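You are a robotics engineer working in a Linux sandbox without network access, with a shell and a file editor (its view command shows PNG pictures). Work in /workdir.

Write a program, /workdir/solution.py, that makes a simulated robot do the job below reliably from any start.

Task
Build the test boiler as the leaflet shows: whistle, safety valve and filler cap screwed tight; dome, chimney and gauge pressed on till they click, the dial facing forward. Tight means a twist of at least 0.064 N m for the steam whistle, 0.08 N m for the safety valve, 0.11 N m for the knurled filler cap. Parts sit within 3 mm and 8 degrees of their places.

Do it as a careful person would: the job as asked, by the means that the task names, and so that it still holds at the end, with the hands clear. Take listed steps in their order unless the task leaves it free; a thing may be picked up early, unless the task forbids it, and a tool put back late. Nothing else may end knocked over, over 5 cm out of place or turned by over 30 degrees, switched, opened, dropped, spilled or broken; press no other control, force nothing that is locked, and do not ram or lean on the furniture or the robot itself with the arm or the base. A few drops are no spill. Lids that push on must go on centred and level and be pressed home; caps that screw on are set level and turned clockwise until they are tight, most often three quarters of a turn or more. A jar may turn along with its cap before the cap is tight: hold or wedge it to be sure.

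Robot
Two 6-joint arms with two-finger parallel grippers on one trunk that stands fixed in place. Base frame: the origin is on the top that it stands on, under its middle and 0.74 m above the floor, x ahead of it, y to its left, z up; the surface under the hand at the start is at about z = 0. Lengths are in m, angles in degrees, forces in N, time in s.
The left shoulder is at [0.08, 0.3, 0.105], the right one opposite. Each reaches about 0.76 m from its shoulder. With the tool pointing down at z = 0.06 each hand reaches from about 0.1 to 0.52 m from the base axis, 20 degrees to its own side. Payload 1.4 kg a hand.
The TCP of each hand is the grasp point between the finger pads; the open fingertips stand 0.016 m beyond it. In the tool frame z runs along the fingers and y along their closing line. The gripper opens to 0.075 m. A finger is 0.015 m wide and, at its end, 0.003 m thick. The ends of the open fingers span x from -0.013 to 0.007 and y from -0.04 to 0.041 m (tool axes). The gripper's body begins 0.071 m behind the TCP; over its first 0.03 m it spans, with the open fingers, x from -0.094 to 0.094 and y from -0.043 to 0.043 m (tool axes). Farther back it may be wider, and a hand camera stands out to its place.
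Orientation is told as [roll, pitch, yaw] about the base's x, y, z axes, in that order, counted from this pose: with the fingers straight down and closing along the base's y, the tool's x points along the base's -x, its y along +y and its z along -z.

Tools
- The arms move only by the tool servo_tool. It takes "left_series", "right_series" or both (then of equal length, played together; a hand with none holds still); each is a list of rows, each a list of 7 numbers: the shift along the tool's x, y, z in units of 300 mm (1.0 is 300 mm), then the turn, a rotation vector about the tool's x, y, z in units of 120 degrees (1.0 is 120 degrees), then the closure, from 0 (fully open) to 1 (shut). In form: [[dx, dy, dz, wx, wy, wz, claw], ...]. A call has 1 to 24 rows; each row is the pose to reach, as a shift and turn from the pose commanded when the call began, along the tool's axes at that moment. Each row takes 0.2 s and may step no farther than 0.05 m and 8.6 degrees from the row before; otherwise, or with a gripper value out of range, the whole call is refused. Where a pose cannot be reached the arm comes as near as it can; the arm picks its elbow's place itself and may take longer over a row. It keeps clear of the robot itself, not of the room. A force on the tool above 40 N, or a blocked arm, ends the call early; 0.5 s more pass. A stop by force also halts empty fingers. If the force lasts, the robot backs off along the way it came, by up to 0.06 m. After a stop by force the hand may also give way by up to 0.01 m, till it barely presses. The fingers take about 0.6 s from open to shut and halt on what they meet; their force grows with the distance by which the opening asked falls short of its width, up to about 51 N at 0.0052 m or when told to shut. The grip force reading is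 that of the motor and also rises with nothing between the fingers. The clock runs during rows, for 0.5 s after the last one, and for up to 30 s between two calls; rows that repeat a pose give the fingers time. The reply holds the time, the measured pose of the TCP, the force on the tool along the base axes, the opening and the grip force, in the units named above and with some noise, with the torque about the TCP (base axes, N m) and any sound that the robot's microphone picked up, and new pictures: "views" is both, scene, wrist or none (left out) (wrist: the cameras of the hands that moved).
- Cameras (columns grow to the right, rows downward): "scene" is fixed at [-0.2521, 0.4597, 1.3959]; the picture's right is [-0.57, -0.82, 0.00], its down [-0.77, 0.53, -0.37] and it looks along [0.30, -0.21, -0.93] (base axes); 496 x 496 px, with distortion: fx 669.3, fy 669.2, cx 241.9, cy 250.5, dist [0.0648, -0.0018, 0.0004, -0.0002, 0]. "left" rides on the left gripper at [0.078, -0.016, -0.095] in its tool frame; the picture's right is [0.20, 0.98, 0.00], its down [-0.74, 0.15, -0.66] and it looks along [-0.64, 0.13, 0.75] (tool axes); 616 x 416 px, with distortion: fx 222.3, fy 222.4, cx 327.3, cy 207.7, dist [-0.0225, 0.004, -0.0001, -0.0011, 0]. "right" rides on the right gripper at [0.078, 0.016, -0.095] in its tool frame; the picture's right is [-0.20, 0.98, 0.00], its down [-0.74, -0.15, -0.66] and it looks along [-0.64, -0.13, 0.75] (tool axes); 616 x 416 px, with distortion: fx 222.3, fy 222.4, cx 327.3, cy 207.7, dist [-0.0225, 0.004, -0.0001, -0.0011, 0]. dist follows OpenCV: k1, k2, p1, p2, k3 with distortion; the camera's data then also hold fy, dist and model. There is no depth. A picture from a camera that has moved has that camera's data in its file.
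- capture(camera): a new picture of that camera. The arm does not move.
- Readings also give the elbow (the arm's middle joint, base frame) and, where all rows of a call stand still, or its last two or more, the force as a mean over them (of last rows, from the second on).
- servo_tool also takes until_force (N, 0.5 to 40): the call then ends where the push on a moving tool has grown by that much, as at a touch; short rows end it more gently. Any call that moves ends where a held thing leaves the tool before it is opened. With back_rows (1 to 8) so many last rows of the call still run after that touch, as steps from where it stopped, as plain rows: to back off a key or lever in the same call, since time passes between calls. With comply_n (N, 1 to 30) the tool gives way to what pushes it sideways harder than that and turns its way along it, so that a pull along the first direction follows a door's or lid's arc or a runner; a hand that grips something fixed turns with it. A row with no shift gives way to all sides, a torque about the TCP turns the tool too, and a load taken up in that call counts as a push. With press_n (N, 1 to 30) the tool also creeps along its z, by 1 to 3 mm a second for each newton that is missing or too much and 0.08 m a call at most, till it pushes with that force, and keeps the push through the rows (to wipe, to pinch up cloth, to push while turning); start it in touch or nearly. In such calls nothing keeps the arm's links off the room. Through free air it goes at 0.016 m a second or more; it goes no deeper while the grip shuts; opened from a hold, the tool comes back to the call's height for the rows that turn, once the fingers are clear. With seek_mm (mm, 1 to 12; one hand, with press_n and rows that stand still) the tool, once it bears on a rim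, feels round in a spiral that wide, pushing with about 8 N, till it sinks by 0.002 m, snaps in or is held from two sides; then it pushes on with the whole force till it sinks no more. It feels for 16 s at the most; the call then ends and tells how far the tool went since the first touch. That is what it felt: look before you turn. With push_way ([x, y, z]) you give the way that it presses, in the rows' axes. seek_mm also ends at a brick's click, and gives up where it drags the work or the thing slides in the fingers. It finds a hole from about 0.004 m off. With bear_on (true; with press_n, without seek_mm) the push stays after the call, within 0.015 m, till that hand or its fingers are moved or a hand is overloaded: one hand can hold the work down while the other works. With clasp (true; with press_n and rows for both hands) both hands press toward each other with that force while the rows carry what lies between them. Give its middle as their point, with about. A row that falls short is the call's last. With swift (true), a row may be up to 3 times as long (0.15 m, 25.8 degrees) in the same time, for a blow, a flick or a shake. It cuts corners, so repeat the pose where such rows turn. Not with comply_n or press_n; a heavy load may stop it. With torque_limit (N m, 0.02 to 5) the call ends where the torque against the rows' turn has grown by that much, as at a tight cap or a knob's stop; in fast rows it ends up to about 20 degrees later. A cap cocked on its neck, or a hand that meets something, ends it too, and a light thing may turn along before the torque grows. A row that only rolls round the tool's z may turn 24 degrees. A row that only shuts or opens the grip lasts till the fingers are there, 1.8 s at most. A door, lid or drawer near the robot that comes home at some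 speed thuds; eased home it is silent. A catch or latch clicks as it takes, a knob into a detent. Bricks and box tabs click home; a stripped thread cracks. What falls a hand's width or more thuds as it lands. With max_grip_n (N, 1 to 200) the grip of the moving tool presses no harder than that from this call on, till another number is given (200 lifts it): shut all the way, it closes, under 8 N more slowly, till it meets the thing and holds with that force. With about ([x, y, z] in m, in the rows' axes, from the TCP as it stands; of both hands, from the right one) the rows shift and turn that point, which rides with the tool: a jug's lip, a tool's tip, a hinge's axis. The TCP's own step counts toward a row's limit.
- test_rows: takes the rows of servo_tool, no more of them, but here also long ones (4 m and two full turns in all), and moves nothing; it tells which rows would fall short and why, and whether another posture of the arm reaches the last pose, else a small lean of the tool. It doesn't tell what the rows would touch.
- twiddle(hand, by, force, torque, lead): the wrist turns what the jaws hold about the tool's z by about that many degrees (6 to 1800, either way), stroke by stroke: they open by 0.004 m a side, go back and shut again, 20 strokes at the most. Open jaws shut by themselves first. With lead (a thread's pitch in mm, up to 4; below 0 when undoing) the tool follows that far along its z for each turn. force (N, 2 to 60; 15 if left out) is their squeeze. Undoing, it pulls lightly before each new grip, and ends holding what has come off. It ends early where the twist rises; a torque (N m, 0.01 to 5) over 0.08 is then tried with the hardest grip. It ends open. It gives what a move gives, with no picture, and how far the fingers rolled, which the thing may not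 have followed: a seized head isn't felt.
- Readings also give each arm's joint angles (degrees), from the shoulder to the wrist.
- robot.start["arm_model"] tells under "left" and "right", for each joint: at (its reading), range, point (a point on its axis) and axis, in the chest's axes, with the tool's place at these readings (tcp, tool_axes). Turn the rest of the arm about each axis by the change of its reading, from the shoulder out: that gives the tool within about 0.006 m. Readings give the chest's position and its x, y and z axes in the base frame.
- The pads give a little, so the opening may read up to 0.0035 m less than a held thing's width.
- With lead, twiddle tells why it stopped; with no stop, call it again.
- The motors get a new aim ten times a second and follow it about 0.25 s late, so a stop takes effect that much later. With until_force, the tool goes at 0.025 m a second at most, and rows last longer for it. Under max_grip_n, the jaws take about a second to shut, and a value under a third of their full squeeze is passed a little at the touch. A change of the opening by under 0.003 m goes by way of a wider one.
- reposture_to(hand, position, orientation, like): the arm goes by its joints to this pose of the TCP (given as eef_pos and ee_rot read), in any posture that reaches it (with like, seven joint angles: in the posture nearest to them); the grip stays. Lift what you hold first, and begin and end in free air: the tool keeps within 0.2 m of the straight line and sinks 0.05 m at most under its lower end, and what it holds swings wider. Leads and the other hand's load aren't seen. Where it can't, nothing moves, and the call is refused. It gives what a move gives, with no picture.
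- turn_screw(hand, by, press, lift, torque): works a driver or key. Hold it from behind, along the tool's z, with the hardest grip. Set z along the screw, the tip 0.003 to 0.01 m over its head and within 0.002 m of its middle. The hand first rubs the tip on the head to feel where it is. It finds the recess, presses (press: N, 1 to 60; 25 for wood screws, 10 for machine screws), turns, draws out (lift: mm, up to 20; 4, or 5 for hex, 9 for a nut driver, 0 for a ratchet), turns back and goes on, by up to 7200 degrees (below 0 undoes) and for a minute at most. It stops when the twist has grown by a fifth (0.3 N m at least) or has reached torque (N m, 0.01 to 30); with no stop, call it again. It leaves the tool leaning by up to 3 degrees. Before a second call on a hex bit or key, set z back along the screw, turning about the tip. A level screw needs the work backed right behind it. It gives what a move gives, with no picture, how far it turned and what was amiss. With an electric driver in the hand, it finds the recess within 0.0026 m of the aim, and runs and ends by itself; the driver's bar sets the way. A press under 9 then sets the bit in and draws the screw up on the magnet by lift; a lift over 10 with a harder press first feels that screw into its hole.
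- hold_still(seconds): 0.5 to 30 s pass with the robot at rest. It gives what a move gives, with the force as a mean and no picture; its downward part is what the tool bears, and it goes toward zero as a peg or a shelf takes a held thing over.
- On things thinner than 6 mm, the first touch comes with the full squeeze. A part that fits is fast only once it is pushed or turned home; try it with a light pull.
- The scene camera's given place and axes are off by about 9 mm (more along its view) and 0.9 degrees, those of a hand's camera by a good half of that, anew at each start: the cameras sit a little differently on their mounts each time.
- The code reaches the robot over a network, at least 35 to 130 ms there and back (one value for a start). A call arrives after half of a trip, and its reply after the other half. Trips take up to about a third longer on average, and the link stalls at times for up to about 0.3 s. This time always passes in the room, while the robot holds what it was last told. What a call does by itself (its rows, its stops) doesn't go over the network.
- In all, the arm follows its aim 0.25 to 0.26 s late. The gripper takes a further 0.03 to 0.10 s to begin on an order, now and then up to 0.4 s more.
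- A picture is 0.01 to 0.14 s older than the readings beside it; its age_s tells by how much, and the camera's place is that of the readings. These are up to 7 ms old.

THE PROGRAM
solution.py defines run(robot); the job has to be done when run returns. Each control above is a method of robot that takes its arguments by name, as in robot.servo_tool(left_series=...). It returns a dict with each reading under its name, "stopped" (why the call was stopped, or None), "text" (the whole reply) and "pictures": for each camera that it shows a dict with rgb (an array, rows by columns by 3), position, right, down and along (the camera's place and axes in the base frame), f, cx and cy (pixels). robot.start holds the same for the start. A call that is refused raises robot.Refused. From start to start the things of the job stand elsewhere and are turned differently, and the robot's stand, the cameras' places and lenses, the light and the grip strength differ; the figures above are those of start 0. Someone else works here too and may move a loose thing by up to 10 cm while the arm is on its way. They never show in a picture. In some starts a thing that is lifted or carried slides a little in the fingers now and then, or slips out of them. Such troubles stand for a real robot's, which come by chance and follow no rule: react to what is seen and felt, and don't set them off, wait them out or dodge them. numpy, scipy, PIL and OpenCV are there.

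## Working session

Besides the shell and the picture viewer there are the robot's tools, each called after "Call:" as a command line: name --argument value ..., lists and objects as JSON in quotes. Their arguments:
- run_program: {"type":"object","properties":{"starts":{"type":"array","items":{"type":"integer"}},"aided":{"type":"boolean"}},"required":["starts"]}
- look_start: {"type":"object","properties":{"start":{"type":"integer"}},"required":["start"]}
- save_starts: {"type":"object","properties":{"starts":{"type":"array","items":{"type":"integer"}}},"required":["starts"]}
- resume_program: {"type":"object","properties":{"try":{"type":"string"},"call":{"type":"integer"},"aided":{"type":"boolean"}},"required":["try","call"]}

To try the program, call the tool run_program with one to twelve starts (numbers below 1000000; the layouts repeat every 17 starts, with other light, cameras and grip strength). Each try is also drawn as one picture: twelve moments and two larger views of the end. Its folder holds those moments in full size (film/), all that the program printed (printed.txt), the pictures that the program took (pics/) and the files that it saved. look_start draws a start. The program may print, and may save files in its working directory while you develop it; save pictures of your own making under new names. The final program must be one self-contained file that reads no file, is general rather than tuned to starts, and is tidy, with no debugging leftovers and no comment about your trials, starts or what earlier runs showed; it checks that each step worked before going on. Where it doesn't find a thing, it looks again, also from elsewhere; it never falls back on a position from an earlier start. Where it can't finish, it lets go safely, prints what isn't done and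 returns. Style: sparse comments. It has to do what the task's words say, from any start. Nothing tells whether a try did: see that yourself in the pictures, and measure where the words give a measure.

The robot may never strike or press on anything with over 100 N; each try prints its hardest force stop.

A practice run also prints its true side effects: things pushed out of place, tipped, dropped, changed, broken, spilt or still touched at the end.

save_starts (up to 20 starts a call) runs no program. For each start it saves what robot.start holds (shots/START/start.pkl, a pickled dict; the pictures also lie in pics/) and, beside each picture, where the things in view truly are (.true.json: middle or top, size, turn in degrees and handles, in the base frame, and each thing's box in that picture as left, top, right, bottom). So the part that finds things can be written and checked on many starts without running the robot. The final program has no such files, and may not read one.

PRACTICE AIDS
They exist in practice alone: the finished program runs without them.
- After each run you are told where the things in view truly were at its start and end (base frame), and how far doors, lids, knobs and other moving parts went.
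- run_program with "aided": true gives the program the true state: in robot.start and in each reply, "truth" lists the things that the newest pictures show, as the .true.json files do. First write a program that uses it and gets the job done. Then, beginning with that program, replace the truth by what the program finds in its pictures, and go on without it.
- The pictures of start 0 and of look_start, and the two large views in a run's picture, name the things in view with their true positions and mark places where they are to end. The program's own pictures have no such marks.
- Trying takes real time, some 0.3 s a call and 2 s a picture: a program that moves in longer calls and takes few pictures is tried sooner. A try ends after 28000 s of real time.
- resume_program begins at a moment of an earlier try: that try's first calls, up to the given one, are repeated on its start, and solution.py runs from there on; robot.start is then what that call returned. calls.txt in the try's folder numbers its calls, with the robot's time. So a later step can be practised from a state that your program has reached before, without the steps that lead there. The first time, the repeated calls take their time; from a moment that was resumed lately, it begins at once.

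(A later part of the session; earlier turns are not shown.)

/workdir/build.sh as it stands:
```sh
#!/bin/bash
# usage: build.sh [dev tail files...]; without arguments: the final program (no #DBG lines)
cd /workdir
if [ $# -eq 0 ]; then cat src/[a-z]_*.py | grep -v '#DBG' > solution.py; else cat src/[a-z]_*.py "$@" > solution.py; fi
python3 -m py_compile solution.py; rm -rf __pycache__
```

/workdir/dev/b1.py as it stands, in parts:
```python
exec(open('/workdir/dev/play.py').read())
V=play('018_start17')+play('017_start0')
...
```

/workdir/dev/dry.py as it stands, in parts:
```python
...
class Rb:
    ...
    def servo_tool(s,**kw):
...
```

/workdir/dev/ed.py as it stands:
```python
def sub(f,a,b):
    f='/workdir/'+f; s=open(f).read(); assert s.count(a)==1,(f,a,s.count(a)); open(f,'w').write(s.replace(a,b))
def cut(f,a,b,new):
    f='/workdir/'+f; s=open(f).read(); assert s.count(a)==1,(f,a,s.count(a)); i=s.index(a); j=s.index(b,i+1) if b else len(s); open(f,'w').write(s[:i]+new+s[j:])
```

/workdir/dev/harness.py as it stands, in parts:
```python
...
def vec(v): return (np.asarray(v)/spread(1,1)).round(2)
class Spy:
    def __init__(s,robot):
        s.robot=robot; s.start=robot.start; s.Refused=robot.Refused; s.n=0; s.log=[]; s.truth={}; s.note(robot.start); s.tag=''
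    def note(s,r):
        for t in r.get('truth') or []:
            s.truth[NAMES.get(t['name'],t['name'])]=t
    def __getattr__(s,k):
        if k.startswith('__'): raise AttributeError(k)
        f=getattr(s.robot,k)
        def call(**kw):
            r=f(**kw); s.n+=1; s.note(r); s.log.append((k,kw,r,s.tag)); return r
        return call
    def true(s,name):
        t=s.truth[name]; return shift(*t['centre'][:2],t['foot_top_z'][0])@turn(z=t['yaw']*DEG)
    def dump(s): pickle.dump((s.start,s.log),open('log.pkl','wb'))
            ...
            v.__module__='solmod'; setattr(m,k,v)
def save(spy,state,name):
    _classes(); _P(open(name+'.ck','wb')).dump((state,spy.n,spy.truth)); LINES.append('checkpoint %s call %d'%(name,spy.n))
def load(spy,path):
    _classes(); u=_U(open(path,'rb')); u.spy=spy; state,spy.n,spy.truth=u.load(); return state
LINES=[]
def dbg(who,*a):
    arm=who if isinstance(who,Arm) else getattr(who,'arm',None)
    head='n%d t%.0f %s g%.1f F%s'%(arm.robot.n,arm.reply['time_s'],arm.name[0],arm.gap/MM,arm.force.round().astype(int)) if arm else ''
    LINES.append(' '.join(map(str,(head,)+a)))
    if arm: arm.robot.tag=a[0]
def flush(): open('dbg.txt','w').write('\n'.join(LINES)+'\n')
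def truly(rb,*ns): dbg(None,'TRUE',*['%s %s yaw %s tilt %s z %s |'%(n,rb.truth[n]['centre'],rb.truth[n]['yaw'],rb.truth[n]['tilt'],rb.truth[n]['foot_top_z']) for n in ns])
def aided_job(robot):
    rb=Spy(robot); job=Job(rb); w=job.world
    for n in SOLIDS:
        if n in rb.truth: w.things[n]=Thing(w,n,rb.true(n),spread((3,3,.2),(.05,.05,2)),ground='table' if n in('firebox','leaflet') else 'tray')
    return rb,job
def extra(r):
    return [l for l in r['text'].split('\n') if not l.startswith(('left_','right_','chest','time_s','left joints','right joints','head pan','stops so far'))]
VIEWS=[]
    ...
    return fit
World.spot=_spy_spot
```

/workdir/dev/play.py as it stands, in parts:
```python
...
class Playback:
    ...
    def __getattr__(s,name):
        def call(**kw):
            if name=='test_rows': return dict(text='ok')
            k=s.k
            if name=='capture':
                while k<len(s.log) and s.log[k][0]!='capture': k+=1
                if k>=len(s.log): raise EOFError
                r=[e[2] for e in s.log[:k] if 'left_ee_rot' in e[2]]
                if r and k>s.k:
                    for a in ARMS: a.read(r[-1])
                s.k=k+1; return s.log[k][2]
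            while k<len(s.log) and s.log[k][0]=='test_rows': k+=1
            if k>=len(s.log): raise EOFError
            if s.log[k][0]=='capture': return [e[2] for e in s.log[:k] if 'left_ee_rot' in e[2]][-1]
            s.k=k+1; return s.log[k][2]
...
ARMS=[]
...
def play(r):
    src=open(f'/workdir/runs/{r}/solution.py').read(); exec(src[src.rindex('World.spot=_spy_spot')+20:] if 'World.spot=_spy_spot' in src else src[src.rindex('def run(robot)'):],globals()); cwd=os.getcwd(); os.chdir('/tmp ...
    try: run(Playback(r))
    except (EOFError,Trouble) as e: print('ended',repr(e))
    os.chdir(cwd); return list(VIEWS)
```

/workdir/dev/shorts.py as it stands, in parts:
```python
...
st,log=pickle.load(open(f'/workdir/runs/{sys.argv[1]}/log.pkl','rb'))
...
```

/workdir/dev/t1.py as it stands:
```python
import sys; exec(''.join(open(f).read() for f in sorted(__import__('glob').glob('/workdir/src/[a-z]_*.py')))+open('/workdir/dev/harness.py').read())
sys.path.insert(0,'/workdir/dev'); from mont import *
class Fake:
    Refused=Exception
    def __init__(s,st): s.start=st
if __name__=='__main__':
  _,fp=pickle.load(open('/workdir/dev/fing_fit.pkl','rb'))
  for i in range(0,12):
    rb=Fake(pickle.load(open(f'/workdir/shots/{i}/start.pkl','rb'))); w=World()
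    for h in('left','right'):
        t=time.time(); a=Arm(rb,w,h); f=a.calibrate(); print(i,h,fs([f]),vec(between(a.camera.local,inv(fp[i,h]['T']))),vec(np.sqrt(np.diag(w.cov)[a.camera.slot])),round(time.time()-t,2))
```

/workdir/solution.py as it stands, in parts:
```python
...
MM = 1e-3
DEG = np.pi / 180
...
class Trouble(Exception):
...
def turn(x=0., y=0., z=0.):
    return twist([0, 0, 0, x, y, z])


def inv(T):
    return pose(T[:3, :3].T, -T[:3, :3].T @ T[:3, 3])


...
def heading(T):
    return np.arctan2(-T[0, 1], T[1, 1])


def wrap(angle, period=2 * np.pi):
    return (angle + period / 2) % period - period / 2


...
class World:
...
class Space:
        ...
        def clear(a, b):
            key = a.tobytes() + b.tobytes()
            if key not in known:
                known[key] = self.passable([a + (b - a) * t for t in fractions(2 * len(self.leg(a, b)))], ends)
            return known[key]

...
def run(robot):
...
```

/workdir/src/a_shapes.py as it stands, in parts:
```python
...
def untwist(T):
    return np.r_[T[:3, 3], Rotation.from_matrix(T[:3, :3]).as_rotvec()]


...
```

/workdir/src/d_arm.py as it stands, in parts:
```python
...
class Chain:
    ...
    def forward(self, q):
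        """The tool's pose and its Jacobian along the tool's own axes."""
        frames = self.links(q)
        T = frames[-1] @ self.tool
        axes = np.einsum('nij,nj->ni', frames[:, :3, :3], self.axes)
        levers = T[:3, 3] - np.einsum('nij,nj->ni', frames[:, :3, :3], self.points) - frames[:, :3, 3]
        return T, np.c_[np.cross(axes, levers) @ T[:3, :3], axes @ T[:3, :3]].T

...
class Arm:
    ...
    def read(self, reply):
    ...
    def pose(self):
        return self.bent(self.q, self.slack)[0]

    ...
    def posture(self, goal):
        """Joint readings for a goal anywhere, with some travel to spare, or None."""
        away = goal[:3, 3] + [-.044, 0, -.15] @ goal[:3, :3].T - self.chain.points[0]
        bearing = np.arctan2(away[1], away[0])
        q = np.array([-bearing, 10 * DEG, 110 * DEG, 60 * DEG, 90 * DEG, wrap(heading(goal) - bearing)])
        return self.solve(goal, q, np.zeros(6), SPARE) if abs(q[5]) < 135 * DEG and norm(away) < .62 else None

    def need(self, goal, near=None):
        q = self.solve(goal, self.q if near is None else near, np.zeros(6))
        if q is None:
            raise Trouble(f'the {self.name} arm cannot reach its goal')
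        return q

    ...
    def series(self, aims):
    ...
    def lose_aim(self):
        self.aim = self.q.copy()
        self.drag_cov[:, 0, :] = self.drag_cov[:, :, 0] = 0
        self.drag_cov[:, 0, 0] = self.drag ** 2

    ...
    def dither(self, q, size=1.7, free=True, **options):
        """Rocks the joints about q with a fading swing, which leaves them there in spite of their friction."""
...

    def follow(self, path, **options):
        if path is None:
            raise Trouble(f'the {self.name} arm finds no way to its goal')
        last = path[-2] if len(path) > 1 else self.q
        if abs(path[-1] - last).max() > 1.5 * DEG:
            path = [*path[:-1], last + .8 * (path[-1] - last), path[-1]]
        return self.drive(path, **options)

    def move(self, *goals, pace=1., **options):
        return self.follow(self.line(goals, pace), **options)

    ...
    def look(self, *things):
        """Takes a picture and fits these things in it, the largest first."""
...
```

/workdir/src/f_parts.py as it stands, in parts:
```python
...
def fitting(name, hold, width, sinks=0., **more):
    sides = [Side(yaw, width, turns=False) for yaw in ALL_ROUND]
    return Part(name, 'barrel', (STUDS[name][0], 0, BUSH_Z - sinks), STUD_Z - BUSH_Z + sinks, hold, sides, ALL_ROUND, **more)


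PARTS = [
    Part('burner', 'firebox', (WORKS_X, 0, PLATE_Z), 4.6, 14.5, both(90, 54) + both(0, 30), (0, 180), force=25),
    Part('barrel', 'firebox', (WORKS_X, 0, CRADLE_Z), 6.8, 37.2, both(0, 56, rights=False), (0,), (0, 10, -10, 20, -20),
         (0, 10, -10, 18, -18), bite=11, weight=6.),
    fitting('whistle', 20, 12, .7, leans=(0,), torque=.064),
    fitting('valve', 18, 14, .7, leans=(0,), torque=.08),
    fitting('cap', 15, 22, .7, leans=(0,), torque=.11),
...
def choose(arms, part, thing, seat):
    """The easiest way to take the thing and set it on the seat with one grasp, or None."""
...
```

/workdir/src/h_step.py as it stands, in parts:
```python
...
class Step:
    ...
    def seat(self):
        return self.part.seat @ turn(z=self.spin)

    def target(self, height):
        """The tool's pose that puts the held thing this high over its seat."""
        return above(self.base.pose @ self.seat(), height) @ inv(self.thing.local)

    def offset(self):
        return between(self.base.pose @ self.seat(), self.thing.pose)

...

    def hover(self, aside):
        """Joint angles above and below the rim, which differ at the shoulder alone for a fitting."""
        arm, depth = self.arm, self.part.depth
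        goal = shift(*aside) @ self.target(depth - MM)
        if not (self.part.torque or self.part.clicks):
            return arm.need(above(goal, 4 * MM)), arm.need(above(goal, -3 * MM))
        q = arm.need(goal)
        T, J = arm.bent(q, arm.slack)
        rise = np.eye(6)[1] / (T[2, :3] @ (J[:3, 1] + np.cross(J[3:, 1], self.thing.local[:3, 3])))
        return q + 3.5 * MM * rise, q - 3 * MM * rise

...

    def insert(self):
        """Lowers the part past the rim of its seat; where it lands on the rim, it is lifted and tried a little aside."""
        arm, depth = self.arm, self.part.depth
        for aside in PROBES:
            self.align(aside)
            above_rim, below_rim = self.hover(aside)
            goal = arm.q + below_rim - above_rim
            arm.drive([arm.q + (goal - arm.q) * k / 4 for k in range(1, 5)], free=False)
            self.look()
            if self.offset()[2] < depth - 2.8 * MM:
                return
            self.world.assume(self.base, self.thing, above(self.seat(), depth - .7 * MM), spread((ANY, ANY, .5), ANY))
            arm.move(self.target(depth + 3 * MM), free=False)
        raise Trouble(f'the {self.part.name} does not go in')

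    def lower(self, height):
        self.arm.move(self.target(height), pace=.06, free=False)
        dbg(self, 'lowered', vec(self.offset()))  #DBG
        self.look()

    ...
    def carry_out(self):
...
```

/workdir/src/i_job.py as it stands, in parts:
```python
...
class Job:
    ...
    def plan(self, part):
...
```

```bash
cd /workdir; cat > /tmp/e.py <<'EOF'
exec(open('/workdir/dev/ed.py').read())
f='src/d_arm.py'
sub(f,"""        q = np.array([-bearing, 10 * DEG, 110 * DEG, 60 * DEG, 90 * DEG, wrap(heading(goal) - bearing)])
""","""        side = np.sign(self.chain.axes[0, 2])
        q = np.array([side * bearing, 10 * DEG, 110 * DEG, 60 * DEG, 90 * DEG, side * wrap(bearing - heading(goal))])
""")
sub(f,"    def follow(self",'''    def feel(self, force, width):
        """Lets the hand go down and feel its way into a hole."""
        down = -self.chain.forward(self.aim)[0][2, :3]
        self.read(self.robot.servo_tool(**self.series([self.aim] * 2), press_n=force, seek_mm=width / MM, push_way=down.tolist()))
        self.lose_aim()

    def follow(self''')
f='src/h_step.py'
cut(f,"    def hover(self","    def lower",'''    def insert(self):
        """Lowers the part past the rim of its seat."""
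        arm, depth = self.arm, self.part.depth
        for _ in range(4):
            arm.move(self.target(depth + 2.5 * MM), free=False)
            dbg(self, 'hover', vec(self.offset()))  #DBG
            arm.feel(6, 4 * MM)
            dbg(self, 'felt', vec(self.offset()), extra(arm.reply))  #DBG
            self.look()
            truly(arm.robot, self.thing.name)  #DBG
            if self.offset()[2] < depth - 2.8 * MM:
                return
            arm.move(self.target(depth + 6 * MM), free=False)
            arm.dither(arm.need(self.target(depth + 6 * MM)))
            self.look()
        raise Trouble(f'the {self.part.name} does not go in')

''')
sub('src/f_parts.py',"fitting('valve', 18,","fitting('valve', 20,")
f='dev/harness.py'
sub(f,"r=f(**kw); s.n+=1; s.note(r); s.log.append((k,kw,r,s.tag)); return r","t0=time.time(); r=f(**kw); s.n+=1; s.note(r); s.log.append((k,kw,slim(r,time.time()-t0),s.tag)); return r")
sub(f,"class Spy:",'''def slim(r,dt):
    r=dict(r,real=dt)
    if r.get('pictures'): r['pictures']={k:dict(p,rgb=cv2.imencode('.jpg',p['rgb'],[cv2.IMWRITE_JPEG_QUALITY,97,cv2.IMWRITE_JPEG_SAMPLING_FACTOR,cv2.IMWRITE_JPEG_SAMPLING_FACTOR_444])[1]) for k,p in r['pictures'].items()}
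    return r
def fat(r):
    if r.get('pictures'): r=dict(r,pictures={k:dict(p,rgb=cv2.imdecode(p['rgb'],1) if p['rgb'].ndim<3 else p['rgb']) for k,p in r['pictures'].items()})
    return r
class Spy:''')
sub(f,"World.spot=_spy_spot","#END HARNESS")
sub(f,"def save(spy,state,name):\n","def save(spy,state,name):\n    flush()\n")
f='dev/play.py'
sub(f,"s.k=k+1; return s.log[k][2]\n            while","s.k=k+1; return fat(s.log[k][2])\n            while")
cut(f,"    src=open(","    try: run",'''    src=open(f'/workdir/runs/{r}/solution.py').read(); exec(src[src.rindex('#END HARNESS'):] if '#END HARNESS' in src else src[src.rindex('World.spot=_spy_spot')+20:] if 'World.spot=_spy_spot' in src else src[src.rindex('def run(robot)'):],globals()); cwd=os.getcwd(); os.chdir('/tmp'); ARMS.clear(); VIEWS.clear(); LINES.clear(); World.spot=_spy_spot
''')
EOF
python3 /tmp/e.py; cat > dev/t6.py <<'EOF'
exec(open('/workdir/dev/t1.py').read().split("if __name__")[0])
import json
def offline(i):
    d='/workdir/shots/%s/'%i; st=pickle.load(open(d+'start.pkl','rb')); T={}
    for f in('scene','left','right'):
        for t in json.load(open(d+'pics/000_%s.true.json'%f))['things']: T[t['name']]=t
    st['truth']=list(T.values()); return aided_job(Fake(st))
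if __name__=='__main__':
  for i in map(int,sys.argv[1:]):
    rb,job=offline(i); out=[]; t0=time.time()
    for part in PARTS:
        if part.name not in job.things: out.append(part.name+' unseen'); continue
        th=job.things[part.name]; seat=job.things[part.base].pose@part.seat; p=choose(job.arms,part,th,seat); spin=0
        if p is None: out.append(part.name+' NONE')
        else:
            g=seat@turn(z=p.spin)@p.grasp; spin=p.spin; e=Rotation.from_matrix((inv(p.contact)@p.grasp)[:3,:3]).as_rotvec()[1]
            out.append('%s %s h%d l%d'%(part.name,p.arm.name[0],round(heading(g)/DEG),round(e/DEG)))
        th.local=seat@turn(z=spin)
    print(i,' | '.join(out),'%.0fs'%(time.time()-t0))
EOF
python3 dev/t6.py 0 1 2 3 4 5 6 7 8 9 10 11 12 13 14 15 16
```

```text
0 burner l h-90 l0 | barrel l h90 l0 | whistle l h-45 l0 | valve l h-45 l0 | cap l h-75 l0 | dome l h-15 l0 | chimney l h45 l-10 | gauge l h-90 l-10 5s
1 burner l h-90 l0 | barrel l h90 l0 | whistle l h-45 l0 | valve l h-45 l0 | cap l h-75 l0 | dome l h-15 l0 | chimney l h45 l-10 | gauge l h-90 l-10 4s
2 burner l h-90 l0 | barrel l h90 l0 | whistle l h-45 l0 | valve l h-45 l0 | cap l h-75 l0 | dome l h-15 l0 | chimney l h45 l-10 | gauge r h90 l-20 4s
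3 burner l h-90 l0 | barrel l h90 l0 | whistle l h-45 l0 | valve l h-45 l0 | cap l h-75 l0 | dome l h-15 l0 | chimney l h45 l-10 | gauge l h-90 l-10 4s
4 burner l h-90 l0 | barrel l h90 l0 | whistle l h-45 l0 | valve l h-45 l0 | cap l h-75 l0 | dome l h-15 l0 | chimney l h45 l-10 | gauge l h-90 l-10 4s
5 burner r h90 l0 | barrel r h90 l0 | whistle r h45 l0 | valve r h-15 l0 | cap r h-30 l0 | dome r h15 l0 | chimney r h60 l0 | gauge NONE 2s
6 burner l h-90 l0 | barrel l h90 l0 | whistle l h-45 l0 | valve l h-45 l0 | cap l h-75 l0 | dome l h-15 l0 | chimney l h45 l-10 | gauge l h-90 l-10 4s
7 burner r h90 l0 | barrel r h90 l0 | whistle r h45 l0 | valve r h-15 l0 | cap r h-30 l0 | dome r h15 l0 | chimney r h60 l0 | gauge NONE 2s
8 burner l h-90 l0 | barrel l h90 l0 | whistle l h-45 l0 | valve l h-45 l0 | cap l h-75 l0 | dome l h-15 l0 | chimney l h45 l-10 | gauge r h90 l-20 5s
9 burner l h-90 l0 | barrel l h90 l0 | whistle l h-45 l0 | valve l h-45 l0 | cap l h-75 l0 | dome l h-15 l0 | chimney l h45 l-10 | gauge r h90 l-20 4s
10 burner r h90 l0 | barrel r h90 l0 | whistle r h45 l0 | valve r h30 l0 | cap r h-30 l0 | dome r h15 l0 | chimney r h60 l0 | gauge NONE 2s
11 burner r h90 l0 | barrel r h90 l0 | whistle r h45 l0 | valve r h30 l0 | cap r h-30 l0 | dome r h15 l0 | chimney r h60 l0 | gauge NONE 2s
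12 burner r h90 l0 | barrel r h90 l0 | whistle r h45 l0 | valve unseen | cap r h30 l0 | dome r h15 l0 | chimney r h60 l0 | gauge NONE 2s
13 burner l h-90 l0 | barrel l h90 l0 | whistle l h-45 l0 | valve l h-45 l0 | cap l h-75 l0 | dome l h-15 l0 | chimney l h45 l-10 | gauge l h-90 l-10 4s
14 burner l h-90 l0 | barrel l h90 l0 | whistle l h-45 l0 | valve l h-45 l0 | cap l h-60 l0 | dome l h-15 l0 | chimney l h45 l-10 | gauge r h90 l-20 4s
15 burner r h90 l0 | barrel r h90 l0 | whistle r h45 l0 | valve r h30 l0 | cap r h-30 l0 | dome r h15 l0 | chimney r h60 l0 | gauge NONE 2s
16 burner l h-90 l0 | barrel l h90 l0 | whistle l h-45 l0 | valve l h-45 l0 | cap l h-75 l0 | dome l h-15 l0 | chimney l h45 l-10 | gauge l h-90 l-10 5s
```

```bash
cd /workdir; cat > dev/x11.py <<'EOF'
def run(robot):
    t0=time.time(); rb,job=aided_job(robot); P={p.name:p for p in PARTS}
    order='burner barrel dome chimney gauge' if int(abs(rb.truth['chimney']['yaw']))%2 else 'barrel valve cap'
    try:
        for n in order.split():
            part=P[n]
            s=job.plan(part); dbg(s,'PLAN',part.name,vec(untwist(s.grasp)),s.spin/DEG,'real %.0f'%(time.time()-t0))
            s.carry_out()
    except Trouble as e: print('trouble',e)
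    finally: rb.dump(); flush(); print('real %.0f cpu %.0f'%(time.time()-t0,time.process_time()))
EOF
./build.sh dev/harness.py dev/x11.py; python3 - <<'EOF'
import json
for i in range(17):
    T={t['name']:t for f in('scene','left','right') for t in json.load(open(f'/workdir/shots/{i}/pics/000_{f}.true.json'))['things']}
    print(i,T.get('black chimney',{}).get('yaw'),end=' | ')
EOF
```

```text
0 -95.0 | 1 -90.0 | 2 -100.0 | 3 -90.0 | 4 -90.0 | 5 -112.0 | 6 -90.0 | 7 -90.0 | 8 -91.0 | 9 -88.0 | 10 -96.0 | 11 -115.0 | 12 -102.0 | 13 -90.0 | 14 -91.0 | 15 -102.0 | 16 -101.0 | 
```

Call:
run_program --starts '[0,2,5,8,11,13]' --aided true

```text
start 0: the program ran to its end; ended at 306 s after 252 calls; force stops 0; side effects: none; picture: runs/025_start0/film.png
truly, at the start (base frame, m): ceramic burner middle [0.133, 0.445, 0.012], turned -90.0 degrees; copper boiler barrel middle [0.207, 0.495, 0.042], turned -90.0 degrees; steam whistle middle [0.141, -0.021, 0.024], turned -95.0 degrees; safety valve middle [0.136, -0.087, 0.02], turned -95.0 degrees; knurled filler cap middle [0.131, -0.153, 0.014], turned -95.0 degrees; brass steam dome middle [0.217, -0.027, 0.018], turned -95.0 degrees; black chimney middle [0.211, -0.093, 0.04], turned -95.0 degrees; pressure gauge middle [0.206, -0.159, 0.027], turned -95.0 degrees; boiler leaflet middle [0.427, 0.205, 0.133], turned -90.0 degrees; boiler firebox middle [0.185, 0.195, 0.03], turned -90.0 degrees; shallow cream tray middle [0.175, 0.495, 0.007], turned -90.0 degrees; shallow white tray middle [0.174, -0.09, 0.007], turned -95.0 degrees; yellow duster middle [0.562, 0.524, 0.019], its own corners [[0.654, 0.587, 0.015], [0.647, 0.48, 0.003], [0.454, 0.465, 0.005], [0.603, 0.625, 0.015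]], 30% lying open; blue sock middle [0.4, 0.669, 0.003], its own corners (two of the hem, then the upper outer ends) [[0.219, 0.713, 0.006], [0.394, 0.585, 0.002], [0.594, 0.684, 0.003], [0.557, 0.75, 0.006]], the middle of its top edge [0.372, 0.681, 0.002], 100% lying open
truly, at the end (base frame, m): copper boiler barrel middle [0.185, 0.205, 0.074], turned -90.0 degrees; steam whistle middle [0.141, -0.021, 0.024], turned -95.0 degrees; safety valve middle [0.136, -0.087, 0.02], turned -95.0 degrees; knurled filler cap middle [0.131, -0.153, 0.014], turned -95.0 degrees; brass steam dome middle [0.185, 0.205, 0.117], turned -43.0 degrees; black chimney middle [0.185, 0.291, 0.139], turned -14.0 degrees; pressure gauge middle [0.206, -0.159, 0.027], turned -95.0 degrees; boiler firebox middle [0.185, 0.195, 0.03], turned -90.0 degrees; boiler leaflet middle [0.427, 0.205, 0.133], turned -90.0 degrees; shallow cream tray middle [0.175, 0.495, 0.007], turned -90.0 degrees; shallow white tray middle [0.174, -0.09, 0.007], turned -95.0 degrees; yellow duster middle [0.562, 0.524, 0.019], its own corners [[0.654, 0.587, 0.015], [0.647, 0.48, 0.003], [0.454, 0.465, 0.005], [0.603, 0.625, 0.015]], 30% lying open; blue sock middle [0.4, 0.669, 0.003], its own corners (two of the hem, then the upper outer ends) [[0.219, 0.713, 0.006], [0.394, 0.585, 0.002], [0.594, 0.684, 0.003], [0.557, 0.75, 0.006]], the middle of its top edge [0.372, 0.681, 0.002], 100% lying open
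trouble the left arm finds no way to its goal
real 383 cpu 55

start 2: the program ran to its end; ended at 143 s after 61 calls; force stops 0; side effects: boiler safety is still touched; picture: runs/025_start2/film.png
truly, at the start (base frame, m): ceramic burner middle [0.133, 0.445, 0.012], turned -90.0 degrees; copper boiler barrel middle [0.207, 0.495, 0.042], turned -90.0 degrees; steam whistle middle [0.147, -0.046, 0.024], turned -100.0 degrees; safety valve middle [0.136, -0.111, 0.02], turned -100.0 degrees; knurled filler cap middle [0.125, -0.176, 0.014], turned -100.0 degrees; brass steam dome middle [0.222, -0.06, 0.018], turned -100.0 degrees; black chimney middle [0.211, -0.125, 0.04], turned -100.0 degrees; pressure gauge middle [0.199, -0.19, 0.027], turned -100.0 degrees; boiler leaflet middle [0.438, 0.175, 0.133], turned -98.0 degrees; boiler firebox middle [0.185, 0.195, 0.03], turned -90.0 degrees; shallow cream tray middle [0.175, 0.495, 0.007], turned -90.0 degrees; shallow white tray middle [0.173, -0.118, 0.007], turned -100.0 degrees; yellow duster middle [0.562, 0.524, 0.019], its own corners [[0.654, 0.587, 0.015], [0.647, 0.48, 0.003], [0.454, 0.465, 0.005], [0.603, 0.625, 0.015]], 30% lying open; blue sock middle [0.4, 0.669, 0.003], its own corners (two of the hem, then the upper outer ends) [[0.219, 0.713, 0.006], [0.394, 0.585, 0.002], [0.594, 0.684, 0.003], [0.557, 0.75, 0.006]], the middle of its top edge [0.372, 0.681, 0.002], 100% lying open
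truly, at the end (base frame, m): ceramic burner middle [0.133, 0.445, 0.012], turned -90.0 degrees; copper boiler barrel middle [0.186, 0.205, 0.077], turned -91.0 degrees; steam whistle middle [0.147, -0.046, 0.024], turned -100.0 degrees; safety valve middle [0.202, 0.157, 0.156], turned -67.0 degrees; knurled filler cap middle [0.125, -0.176, 0.014], turned -100.0 degrees; brass steam dome middle [0.222, -0.06, 0.018], turned -100.0 degrees; black chimney middle [0.177, -0.162, 0.018], turned -40.0 degrees; pressure gauge middle [0.199, -0.19, 0.027], turned -100.0 degrees; boiler firebox middle [0.185, 0.195, 0.03], turned -90.0 degrees; boiler leaflet middle [0.438, 0.175, 0.133], turned -98.0 degrees; shallow white tray middle [0.173, -0.118, 0.007], turned -100.0 degrees; shallow cream tray middle [0.175, 0.495, 0.007], turned -90.0 degrees
trouble the left arm finds no way to its goal
real 173 cpu 26

start 5: the program ran to its end; ended at 161 s after 71 calls; force stops 0; side effects: boiler safety is still touched; picture: runs/025_start5/film.png
truly, at the start (base frame, m): ceramic burner middle [0.135, 0.043, 0.012], turned -92.0 degrees; copper boiler barrel middle [0.211, 0.09, 0.042], turned -92.0 degrees; steam whistle middle [0.167, -0.429, 0.024], turned -112.0 degrees; safety valve middle [0.142, -0.49, 0.02], turned -112.0 degrees; knurled filler cap middle [0.118, -0.551, 0.014], turned -112.0 degrees; brass steam dome middle [0.238, -0.457, 0.018], turned -112.0 degrees; black chimney middle [0.213, -0.518, 0.04], turned -112.0 degrees; pressure gauge middle [0.188, -0.58, 0.027], turned -112.0 degrees; blue sock middle [0.4, 0.269, 0.003], its own corners (two of the hem, then the upper outer ends) [[0.219, 0.313, 0.006], [0.394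, 0.185, 0.002], [0.594, 0.284, 0.003], [0.557, 0.35, 0.006]], the middle of its top edge [0.372, 0.281, 0.002], 100% lying open; blue sock middle [0.4, 0.386, 0.003], its own corners (two of the hem, then the upper outer ends) [[0.219, 0.43, 0.006], [0.394, 0.302, 0.002], [0.594, 0.401, 0.003], [0.557, 0.467, 0.006]], the middle of its top edge [0.372, 0.398, 0.002], 100% lying open; shallow white tray middle [0.178, -0.504, 0.007], turned -112.0 degrees; yellow duster middle [0.562, 0.124, 0.019], its own corners [[0.654, 0.187, 0.015], [0.647, 0.08, 0.003], [0.454, 0.065, 0.005], [0.603, 0.225, 0.015]], 30% lying open; shallow cream tray middle [0.179, 0.092, 0.007], turned -92.0 degrees; boiler firebox middle [0.185, -0.205, 0.03], turned -90.0 degrees
truly, at the end (base frame, m): ceramic burner middle [0.135, 0.043, 0.012], turned -92.0 degrees; copper boiler barrel middle [0.185, -0.195, 0.074], turned -90.0 degrees; steam whistle middle [0.167, -0.429, 0.024], turned -112.0 degrees; safety valve middle [0.186, -0.239, 0.124], turned -1.0 degrees; brass steam dome middle [0.238, -0.457, 0.018], turned -112.0 degrees; black chimney middle [0.213, -0.518, 0.04], turned -112.0 degrees; blue sock middle [0.4, 0.269, 0.003], its own corners (two of the hem, then the upper outer ends) [[0.219, 0.313, 0.006], [0.394, 0.185, 0.002], [0.594, 0.284, 0.003], [0.557, 0.35, 0.006]], the middle of its top edge [0.372, 0.281, 0.002], 100% lying open; boiler firebox middle [0.185, -0.205, 0.03], turned -90.0 degrees; blue sock middle [0.4, 0.386, 0.003], its own corners (two of the hem, then the upper outer ends) [[0.219, 0.43, 0.006], [0.394, 0.302, 0.002], [0.594, 0.401, 0.003], [0.557, 0.467, 0.006]], the middle of its top edge [0.372, 0.398, 0.002], 100% lying open; boiler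 leaflet middle [0.442, -0.242, 0.133], turned -92.0 degrees; yellow duster middle [0.562, 0.124, 0.019], its own corners [[0.654, 0.187, 0.015], [0.647, 0.08, 0.003], [0.454, 0.065, 0.005], [0.603, 0.225, 0.015]], 30% lying open; shallow white tray middle [0.178, -0.504, 0.007], turned -112.0 degrees; shallow cream tray middle [0.179, 0.092, 0.007], turned -92.0 degrees
trouble the right arm finds no way to its goal
real 199 cpu 26

start 8: the program ran to its end; ended at 113 s after 49 calls; force stops 0; side effects: boiler barrel is still touched; picture: runs/025_start8/film.png
truly, at the start (base frame, m): ceramic burner middle [0.133, 0.445, 0.012], turned -90.0 degrees; copper boiler barrel middle [0.207, 0.495, 0.042], turned -90.0 degrees; steam whistle middle [0.138, -0.046, 0.024], turned -91.0 degrees; safety valve middle [0.137, -0.112, 0.02], turned -91.0 degrees; knurled filler cap middle [0.136, -0.178, 0.014], turned -91.0 degrees; brass steam dome middle [0.214, -0.046, 0.018], turned -91.0 degrees; black chimney middle [0.213, -0.112, 0.04], turned -91.0 degrees; pressure gauge middle [0.212, -0.178, 0.027], turned -91.0 degrees; boiler leaflet middle [0.45, 0.193, 0.133], turned -104.0 degrees; boiler firebox middle [0.185, 0.195, 0.03], turned -90.0 degrees; shallow cream tray middle [0.175, 0.495, 0.007], turned -90.0 degrees; shallow white tray middle [0.175, -0.112, 0.007], turned -91.0 degrees; yellow duster middle [0.562, 0.524, 0.019], its own corners [[0.654, 0.587, 0.015], [0.647, 0.48, 0.003], [0.454, 0.465, 0.005], [0.603, 0.625, 0.015]], 30% lying open; blue sock middle [0.4, 0.669, 0.003], its own corners (two of the hem, then the upper outer ends) [[0.219, 0.713, 0.006], [0.394, 0.585, 0.002], [0.594, 0.684, 0.003], [0.557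, 0.75, 0.006]], the middle of its top edge [0.372, 0.681, 0.002], 100% lying open
truly, at the end (base frame, m): ceramic burner middle [0.185, 0.212, 0.023], turned 89.0 degrees; copper boiler barrel middle [0.207, 0.495, 0.061], turned -90.0 degrees; steam whistle middle [0.138, -0.046, 0.024], turned -91.0 degrees; safety valve middle [0.137, -0.112, 0.02], turned -91.0 degrees; knurled filler cap middle [0.136, -0.178, 0.014], turned -91.0 degrees; brass steam dome middle [0.214, -0.046, 0.018], turned -91.0 degrees; black chimney middle [0.213, -0.112, 0.04], turned -91.0 degrees; pressure gauge middle [0.212, -0.178, 0.027], turned -91.0 degrees; shallow cream tray middle [0.175, 0.495, 0.007], turned -90.0 degrees; blue sock middle [0.4, 0.669, 0.003], its own corners (two of the hem, then the upper outer ends) [[0.219, 0.713, 0.006], [0.394, 0.585, 0.002], [0.594, 0.684, 0.003], [0.557, 0.75, 0.006]], the middle of its top edge [0.372, 0.681, 0.002], 100% lying open; boiler firebox middle [0.185, 0.195, 0.03], turned -90.0 degrees; shallow white tray middle [0.175, -0.112, 0.007], turned -91.0 degrees; yellow duster middle [0.562, 0.524, 0.019], its own corners [[0.654, 0.587, 0.015], [0.647, 0.48, 0.003], [0.454, 0.465, 0.005], [0.603, 0.625, 0.015]], 30% lying open; blue sock middle [0.4, 0.786, 0.003], its own corners (two of the hem, then the upper outer ends) [[0.219, 0.83, 0.006], [0.394, 0.702, 0.002], [0.594, 0.801, 0.003], [0.557, 0.867, 0.006]], the middle of its top edge [0.372, 0.798, 0.002], 100% lying open; boiler leaflet middle [0.45, 0.193, 0.133], turned -104.0 degrees
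trouble the left arm finds no way to its goal
real 127 cpu 12

start 11: the program ran to its end; ended at 250 s after 119 calls; force stops 0; side effects: boiler chimney is still touched; picture: runs/025_start11/film.png
truly, at the start (base frame, m): ceramic burner middle [0.133, 0.045, 0.012], turned -90.0 degrees; copper boiler barrel middle [0.207, 0.095, 0.042], turned -90.0 degrees; steam whistle middle [0.17, -0.434, 0.024], turned -115.0 degrees; safety valve middle [0.142, -0.493, 0.02], turned -115.0 degrees; knurled filler cap middle [0.114, -0.553, 0.014], turned -115.0 degrees; brass steam dome middle [0.239, -0.466, 0.018], turned -115.0 degrees; black chimney middle [0.211, -0.526, 0.04], turned -115.0 degrees; pressure gauge middle [0.183, -0.586, 0.027], turned -115.0 degrees; blue sock middle [0.4, 0.269, 0.003], its own corners (two of the hem, then the upper outer ends) [[0.219, 0.313, 0.006], [0.394, 0.185, 0.002], [0.594, 0.284, 0.003], [0.557, 0.35, 0.006]], the middle of its top edge [0.372, 0.281, 0.002], 100% lying open; blue sock middle [0.4, 0.386, 0.003], its own corners (two of the hem, then the upper outer ends) [[0.219, 0.43, 0.006], [0.394, 0.302, 0.002], [0.594, 0.401, 0.003], [0.557, 0.467, 0.006]], the middle of its top edge [0.372, 0.398, 0.002], 100% lying open; shallow white tray middle [0.177, -0.51, 0.007], turned -115.0 degrees; yellow duster middle [0.562, 0.124, 0.019], its own corners [[0.654, 0.187, 0.015], [0.647, 0.08, 0.003], [0.454, 0.065, 0.005], [0.603, 0.225, 0.015]], 30% lying open; shallow cream tray middle [0.175, 0.095, 0.007], turned -90.0 degrees; boiler firebox middle [0.185, -0.205, 0.03], turned -90.0 degrees
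truly, at the end (base frame, m): copper boiler barrel middle [0.185, -0.196, 0.074], turned -90.0 degrees; steam whistle middle [0.17, -0.434, 0.024], turned -115.0 degrees; safety valve middle [0.142, -0.493, 0.02], turned -115.0 degrees; knurled filler cap middle [0.114, -0.553, 0.014], turned -115.0 degrees; brass steam dome middle [0.185, -0.196, 0.117], turned -77.0 degrees; black chimney middle [0.21, -0.526, 0.057], turned -115.0 degrees; pressure gauge middle [0.183, -0.586, 0.027], turned -115.0 degrees; shallow white tray middle [0.176, -0.51, 0.007], turned -115.0 degrees; blue sock middle [0.4, 0.269, 0.003], its own corners (two of the hem, then the upper outer ends) [[0.219, 0.313, 0.006], [0.394, 0.185, 0.002], [0.594, 0.284, 0.003], [0.557, 0.35, 0.006]], the middle of its top edge [0.372, 0.281, 0.002], 100% lying open; blue sock middle [0.4, 0.386, 0.003], its own corners (two of the hem, then the upper outer ends) [[0.219, 0.43, 0.006], [0.394, 0.302, 0.002], [0.594, 0.401, 0.003], [0.557, 0.467, 0.006]], the middle of its top edge [0.372, 0.398, 0.002], 100% lying open; yellow duster middle [0.562, 0.124, 0.019], its own corners [[0.654, 0.187, 0.015], [0.647, 0.08, 0.003], [0.454, 0.065, 0.005], [0.603, 0.225, 0.015]], 30% lying open; shallow cream tray middle [0.175, 0.095, 0.007], turned -90.0 degrees; boiler firebox middle [0.185, -0.205, 0.03], turned -90.0 degrees; boiler leaflet middle [0.46, -0.241, 0.133], turned -95.0 degrees
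trouble the right arm finds no way to its goal
real 298 cpu 41

start 13: the program ran to its end; ended at 143 s after 59 calls; force stops 0; side effects: boiler safety is still touched; picture: runs/025_start13/film.png
truly, at the start (base frame, m): ceramic burner middle [0.133, 0.445, 0.012], turned -90.0 degrees; copper boiler barrel middle [0.207, 0.495, 0.042], turned -90.0 degrees; steam whistle middle [0.137, -0.039, 0.024], turned -90.0 degrees; safety valve middle [0.137, -0.105, 0.02], turned -90.0 degrees; knurled filler cap middle [0.137, -0.171, 0.014], turned -90.0 degrees; brass steam dome middle [0.213, -0.039, 0.018], turned -90.0 degrees; black chimney middle [0.213, -0.105, 0.04], turned -90.0 degrees; pressure gauge middle [0.213, -0.171, 0.027], turned -90.0 degrees; boiler leaflet middle [0.433, 0.188, 0.133], turned -93.0 degrees; boiler firebox middle [0.185, 0.195, 0.03], turned -90.0 degrees; shallow cream tray middle [0.175, 0.495, 0.007], turned -90.0 degrees; shallow white tray middle [0.175, -0.105, 0.007], turned -90.0 degrees; yellow duster middle [0.562, 0.524, 0.019], its own corners [[0.654, 0.587, 0.015], [0.647, 0.48, 0.003], [0.454, 0.465, 0.005], [0.603, 0.625, 0.015]], 30% lying open; blue sock middle [0.4, 0.669, 0.003], its own corners (two of the hem, then the upper outer ends) [[0.219, 0.713, 0.006], [0.394, 0.585, 0.002], [0.594, 0.684, 0.003], [0.557, 0.75, 0.006]], the middle of its top edge [0.372, 0.681, 0.002], 100% lying open
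truly, at the end (base frame, m): ceramic burner middle [0.133, 0.445, 0.012], turned -90.0 degrees; copper boiler barrel middle [0.186, 0.206, 0.074], turned -90.0 degrees; steam whistle middle [0.137, -0.039, 0.024], turned -90.0 degrees; safety valve middle [0.186, 0.164, 0.145], turned -60.0 degrees; knurled filler cap middle [0.137, -0.171, 0.014], turned -90.0 degrees; brass steam dome middle [0.213, -0.039, 0.018], turned -90.0 degrees; black chimney middle [0.213, -0.105, 0.04], turned -90.0 degrees; pressure gauge middle [0.213, -0.171, 0.027], turned -90.0 degrees; boiler firebox middle [0.185, 0.195, 0.03], turned -90.0 degrees; boiler leaflet middle [0.433, 0.188, 0.133], turned -93.0 degrees; shallow white tray middle [0.175, -0.105, 0.007], turned -90.0 degrees; shallow cream tray middle [0.175, 0.495, 0.007], turned -90.0 degrees
trouble the left arm finds no way to its goal
real 162 cpu 28
```

```bash
cd /workdir; for s in 0 2 5 8 11 13; do echo == $s; cat runs/025_start$s/printed.txt; grep -e PLAN -e ' hover ' -e ' felt ' -e ' press ' runs/025_start$s/dbg.txt | cut -c1-330; done
```

```text
== 0
trouble the left arm finds no way to its goal
real 383 cpu 55
n0 t0 l g75.1 F[ 0  0 -1] PLAN burner [  0.    0.   23.5 180.   -0.    0. ] 180.0 real 1
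n23 t38 l g29.3 F[0 0 1] hover [ 0.78 -0.36  7.09 -0.12 -0.31  0.08]
n24 t56 l g29.3 F[ 1 -2  7] felt [-0.33 -0.34  1.02  0.69 -1.   -0.52] ['the left tool went since the first touch: [0.0001, -0.0009, -0.0003]']
n30 t63 l g40.4 F[-1  0 -2] PLAN barrel [  0.     1.55  41.96 162.    -0.     0.  ] 0.0 real 79
n58 t123 l g55.8 F[ 2 -1 -4] hover [-0.18  0.85  9.32 -0.12 -0.18  0.37]
n59 t140 l g55.8 F[ 0 -2  0] felt [ 0.67  0.52  1.13  1.04  1.5  -0.2 ] ['the left tool went since the first touch: [-0.0003, -0.002, -0.006]']
n67 t157 l g65.5 F[-2 -1 -1] PLAN dome [  0.   0.  22.   0. 180.   0.] 45.0 real 190
n89 t193 l g28.8 F[1 1 1] hover [0.68 0.45 9.06 0.1  0.53 0.13]
n90 t195 l g28.8 F[ 0 -1  2] felt [-0.63  0.94  0.54  0.32  0.97  0.13] ['the left tool went since the first touch: [0.0004, -0.0001, -0.0007]', 'heard: snap', 'stopped in row 2 (left hand): it sank and bears again, or is held from two sides; the commanded pose is now the measured one']
n92 t198 l g28.8 F[ 1 -2  6] press 4 [-0.16  0.47  0.36  0.15  0.02  0.35] [ 0.47 -0.12  0.1 ] []
n93 t200 l g28.8 F[ 0 -1 12] press 8 [-0.24 -0.2  -0.12  0.15 -0.25  0.17] [ 0.26 -0.28  0.08] []
n94 t201 l g28.8 F[-3  1 10] press 12 [-0.17  0.02 -0.63  0.08  0.46  0.02] [ 0.08 -0.27  0.04] []
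n95 t202 l g28.8 F[ 0 -4 17] press 16 [-0.41  0.17 -0.78  0.15  0.03  0.1 ] [ 0.4  -0.13  0.03] []
n96 t203 l g28.8 F[-1  0 18] press 20 [-0.2   0.17 -1.32 -0.01  0.87  0.12] [ 0.17 -0.31 -0.03] []
n97 t205 l g28.8 F[-2 -2 24] press 24 [-0.36  0.21 -1.46  0.14 -0.54  0.09] [0.28 0.06 0.09] []
n98 t206 l g28.8 F[-2  0 25] press 28 [ 0.1  -0.09 -2.9  -0.01  0.78  0.01] [ 0.21 -0.28 -0.02] []
n99 t208 l g28.8 F[-1 -2 24] press 32 [ 0.05  0.38 -1.61  0.08  0.23  0.11] [ 0.25 -0.08  0.  ] []
n100 t209 l g28.8 F[ 0  0 26] press 36 [-0.19  0.25 -2.01  0.06  0.24  0.06] [ 0.21 -0.11  0.04] []
n105 t216 l g39.8 F[-2  1 -2] PLAN chimney [   0.      0.     31.     46.59 -173.87   -0.  ] 75.0 real 266
n129 t261 l g21.1 F[-1  1  1] hover [ 0.52 -0.83 11.15  0.11  0.06  0.17]
n130 t263 l g21.1 F[ 0 -1  2] felt [ 0.67  0.57  2.87  0.25 -0.04 -0.44] ['the left tool went since the first touch: [0.0002, 0.0, -0.0065]', 'heard: snap', 'stopped in row 2 (left hand): it sank and bears again, or is held from two sides; the commanded pose is now the measured one']
n132 t266 l g21.1 F[ 2 -1  6] press 4 [ 0.58  0.86  3.4   0.12 -0.1  -0.03] [ 0.14  0.12 -0.05] []
n133 t268 l g21.1 F[ 2  3 10] press 8 [ 0.56  0.02  3.14  0.15 -0.18 -0.26] [ 0.09  0.29 -0.01] []
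n134 t269 l g21.1 F[ 0 -1 16] press 12 [ 0.57  0.38  2.39  0.13 -0.08 -0.22] [ 0.04  0.24 -0.04] []
n135 t270 l g21.1 F[ 3 -2 20] press 16 [ 0.42  0.84  2.42  0.08 -0.22  0.09] [ 0.22  0.38 -0.07] []
n136 t271 l g21.1 F[ 2  3 24] press 20 [ 0.45  0.2   1.71  0.04 -0.    0.13] [0.18 0.31 0.  ] []
n137 t272 l g21.1 F[ 2  1 26] press 24 [-0.85 -0.02  1.04  0.03  0.03 -0.05] [0.18 0.41 0.05] []
n138 t274 l g21.1 F[ 1  1 30] press 28 [-0.81 -0.04 -0.66 -0.12  0.6   0.05] [0.16 0.26 0.  ] []
n139 t275 l g21.1 F[ 0  0 27] press 32 [-0.07  0.32  0.36  0.07  0.17 -0.05] [0.11 0.34 0.04] []
n140 t276 l g21.1 F[-1  0 28] press 36 [-0.51  0.54 -5.91  0.09  0.08  0.08] [ 0.12  0.15 -0.04] []
n146 t292 l g32.0 F[-1 -2 -2] PLAN gauge [ -1.56   0.    34.86   0.   170.     0.  ] 0.0 real 352
== 2
trouble the left arm finds no way to its goal
real 173 cpu 26
n0 t0 l g75.1 F[ 0 -1 -1] PLAN barrel [  0.     1.55  41.96 162.    -0.     0.  ] 0.0 real 2
n27 t54 l g55.8 F[ 1 -1 -3] hover [-0.28 -2.25  8.62 -0.49  0.1   0.36]
n28 t71 l g55.8 F[ 0 -5  2] felt [ 3.85 -3.72  4.1  -2.39 -5.12  0.97] ['the left tool went since the first touch: [0.0003, -0.0011, -0.0022]']
n37 t96 l g65.8 F[ 0  0 -1] PLAN valve [   0.      0.     29.     23.49 -178.46   -0.  ] 29.999999999999996 real 132
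== 5
trouble the right arm finds no way to its goal
real 199 cpu 26
n0 t0 r g74.9 F[ 0 -1  0] PLAN barrel [  0.    0.   42.2 180.   -0.    0. ] 0.0 real 1
n30 t57 r g55.4 F[ 0  1 -5] hover [-0.82 -0.61  9.78 -0.06  0.31  0.12]
n31 t60 r g55.4 F[1 0 1] felt [-2.31  0.37  1.93  0.14  0.51  0.13] ['the right tool went since the first touch: [0.001, 0.0006, -0.0066]', 'stopped in row 2 (right hand): it sank and bears again, or is held from two sides; the commanded pose is now the measured one']
n38 t72 r g66.3 F[ 1 -2 -1] PLAN valve [   0.      0.     29.     46.59 -173.87   -0.  ] 90.0 real 88
n60 t107 r g12.6 F[0 0 0] hover [ 0.16 -1.59 11.43 -0.58  0.15 -0.08]
n61 t124 r g12.7 F[ 0 -1  7] felt [-0.61 -1.49  8.41  0.43  0.68  0.91] ['the right tool went since the first touch: [-0.0002, -0.0003, -0.0002]']
n66 t135 r g12.7 F[ 0  1 -2] hover [-0.8   0.4  10.93  0.03 -0.07  0.23]
n67 t153 r g12.7 F[ 2 -1  7] felt [-0.58  1.27  4.82  0.88 -0.76  1.02] ['the right tool went since the first touch: [0.0002, -0.0001, -0.0008]']
== 8
trouble the left arm finds no way to its goal
real 127 cpu 12
n0 t0 l g75.0 F[0 0 0] PLAN burner [  0.    0.   23.5 180.   -0.    0. ] 180.0 real 2
n25 t50 l g29.6 F[-2  1  0] hover [ 1.35  0.85  7.56  0.17 -0.1   0.15]
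n26 t67 l g29.6 F[-6 -3  8] felt [ 2.4  -1.14  0.08  0.64  4.29  0.91] ['the left tool went since the first touch: [0.0014, 0.0013, -0.0027]']
n32 t76 l g40.6 F[-1 -1 -2] PLAN barrel [  0.     1.55  41.96 162.    -0.     0.  ] 0.0 real 89
== 11
trouble the right arm finds no way to its goal
real 298 cpu 41
n0 t0 r g74.7 F[ 0 -1  0] PLAN burner [  0.    0.   23.5 180.   -0.    0. ] 0.0 real 1
n24 t47 r g29.2 F[1 3 0] hover [-1.24 -0.15  7.67  0.02  0.17  0.36]
n25 t64 r g29.2 F[0 2 6] felt [-1.4   0.74  0.89 -1.04  1.13 -0.11] ['the right tool went since the first touch: [0.0005, -0.0001, 0.0005]']
n31 t72 r g40.5 F[ 0  0 -2] PLAN barrel [   0.     -0.87   42.12 -170.      0.      0.  ] 0.0 real 87
n58 t126 r g55.0 F[ 2  2 -3] hover [-0.22  0.26  9.76  0.02 -0.03  0.13]
n59 t144 r g55.0 F[ 2 -1  1] felt [ 0.94 -1.03  1.22  0.48  0.95  0.11] ['the right tool went since the first touch: [-0.0002, -0.0009, 0.0004]']
n66 t158 r g66.3 F[-2 -1 -1] PLAN dome [  0.     0.    22.   155.88 -90.     0.  ] 14.999999999999998 real 194
n87 t192 r g28.8 F[2 1 1] hover [ 2.28  1.18 10.02  0.17 -0.74 -0.11]
n88 t196 r g28.8 F[0 0 2] felt [ 0.3   1.22 -0.38  0.9   0.27 -0.  ] ['the right tool went since the first touch: [-0.0012, 0.0018, -0.0089]', 'heard: snap', 'stopped in row 2 (right hand): it sank and bears again, or is held from two sides; the commanded pose is now the measured one']
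n90 t199 r g28.8 F[-1 -2  4] press 4 [-0.45  0.65  0.16  0.29  0.    0.08] [ 0.15 -0.26 -0.05] []
n91 t200 r g28.8 F[-2  0  8] press 8 [-0.43  1.32  0.37  0.29  0.02 -0.11] [ 0.09 -0.34 -0.02] []
n92 t202 r g28.8 F[ 2  2 12] press 12 [-0.26  1.25 -0.2   0.33  0.05  0.  ] [-0.08 -0.1  -0.02] []
n93 t203 r g28.8 F[-2 -1 15] press 16 [-0.81  1.38  0.21  0.06 -0.01 -0.06] [ 0.19 -0.33 -0.04] []
n94 t204 r g28.8 F[ 2  3 21] press 20 [-0.62  1.4  -0.23  0.05 -0.02 -0.03] [ 0.02 -0.13 -0.04] []
n95 t205 r g28.8 F[ 2  3 24] press 24 [-0.27  0.09 -1.39 -0.16 -0.02 -0.01] [-0.18 -0.03 -0.07] []
n96 t206 r g28.8 F[ 1  1 22] press 28 [-1.08  1.97 -0.25  0.26  0.14 -0.02] [ 0.02 -0.02 -0.01] []
n97 t208 r g28.8 F[ 2  4 31] press 32 [-0.65  0.32 -2.22 -0.19 -0.09 -0.  ] [-0.07  0.04 -0.03] []
n98 t209 r g28.8 F[ 0  3 28] press 36 [-1.5   0.43 -2.78 -0.52 -0.08  0.14] [-0.01 -0.05 -0.05] []
n103 t219 r g39.7 F[ 0 -2 -2] PLAN chimney [   0.      0.     31.     90.   -155.88   -0.  ] 45.0 real 272
== 13
trouble the left arm finds no way to its goal
real 162 cpu 28
n0 t0 l g75.0 F[ 0  0 -1] PLAN barrel [  0.     1.55  41.96 162.    -0.     0.  ] 0.0 real 1
n27 t58 l g55.5 F[ 0 -1 -4] hover [ 0.18 -1.06 10.41 -0.2   0.19 -0.1 ]
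n28 t76 l g55.5 F[-1  0  3] felt [ 1.62 -0.6  -0.26 -4.7  -4.17  1.54] ['the left tool went since the first touch: [0.0037, 0.0014, 0.0017]']
n36 t96 l g65.6 F[-1  2 -2] PLAN valve [   0.      0.     29.     23.49 -178.46   -0.  ] 29.999999999999996 real 120
```

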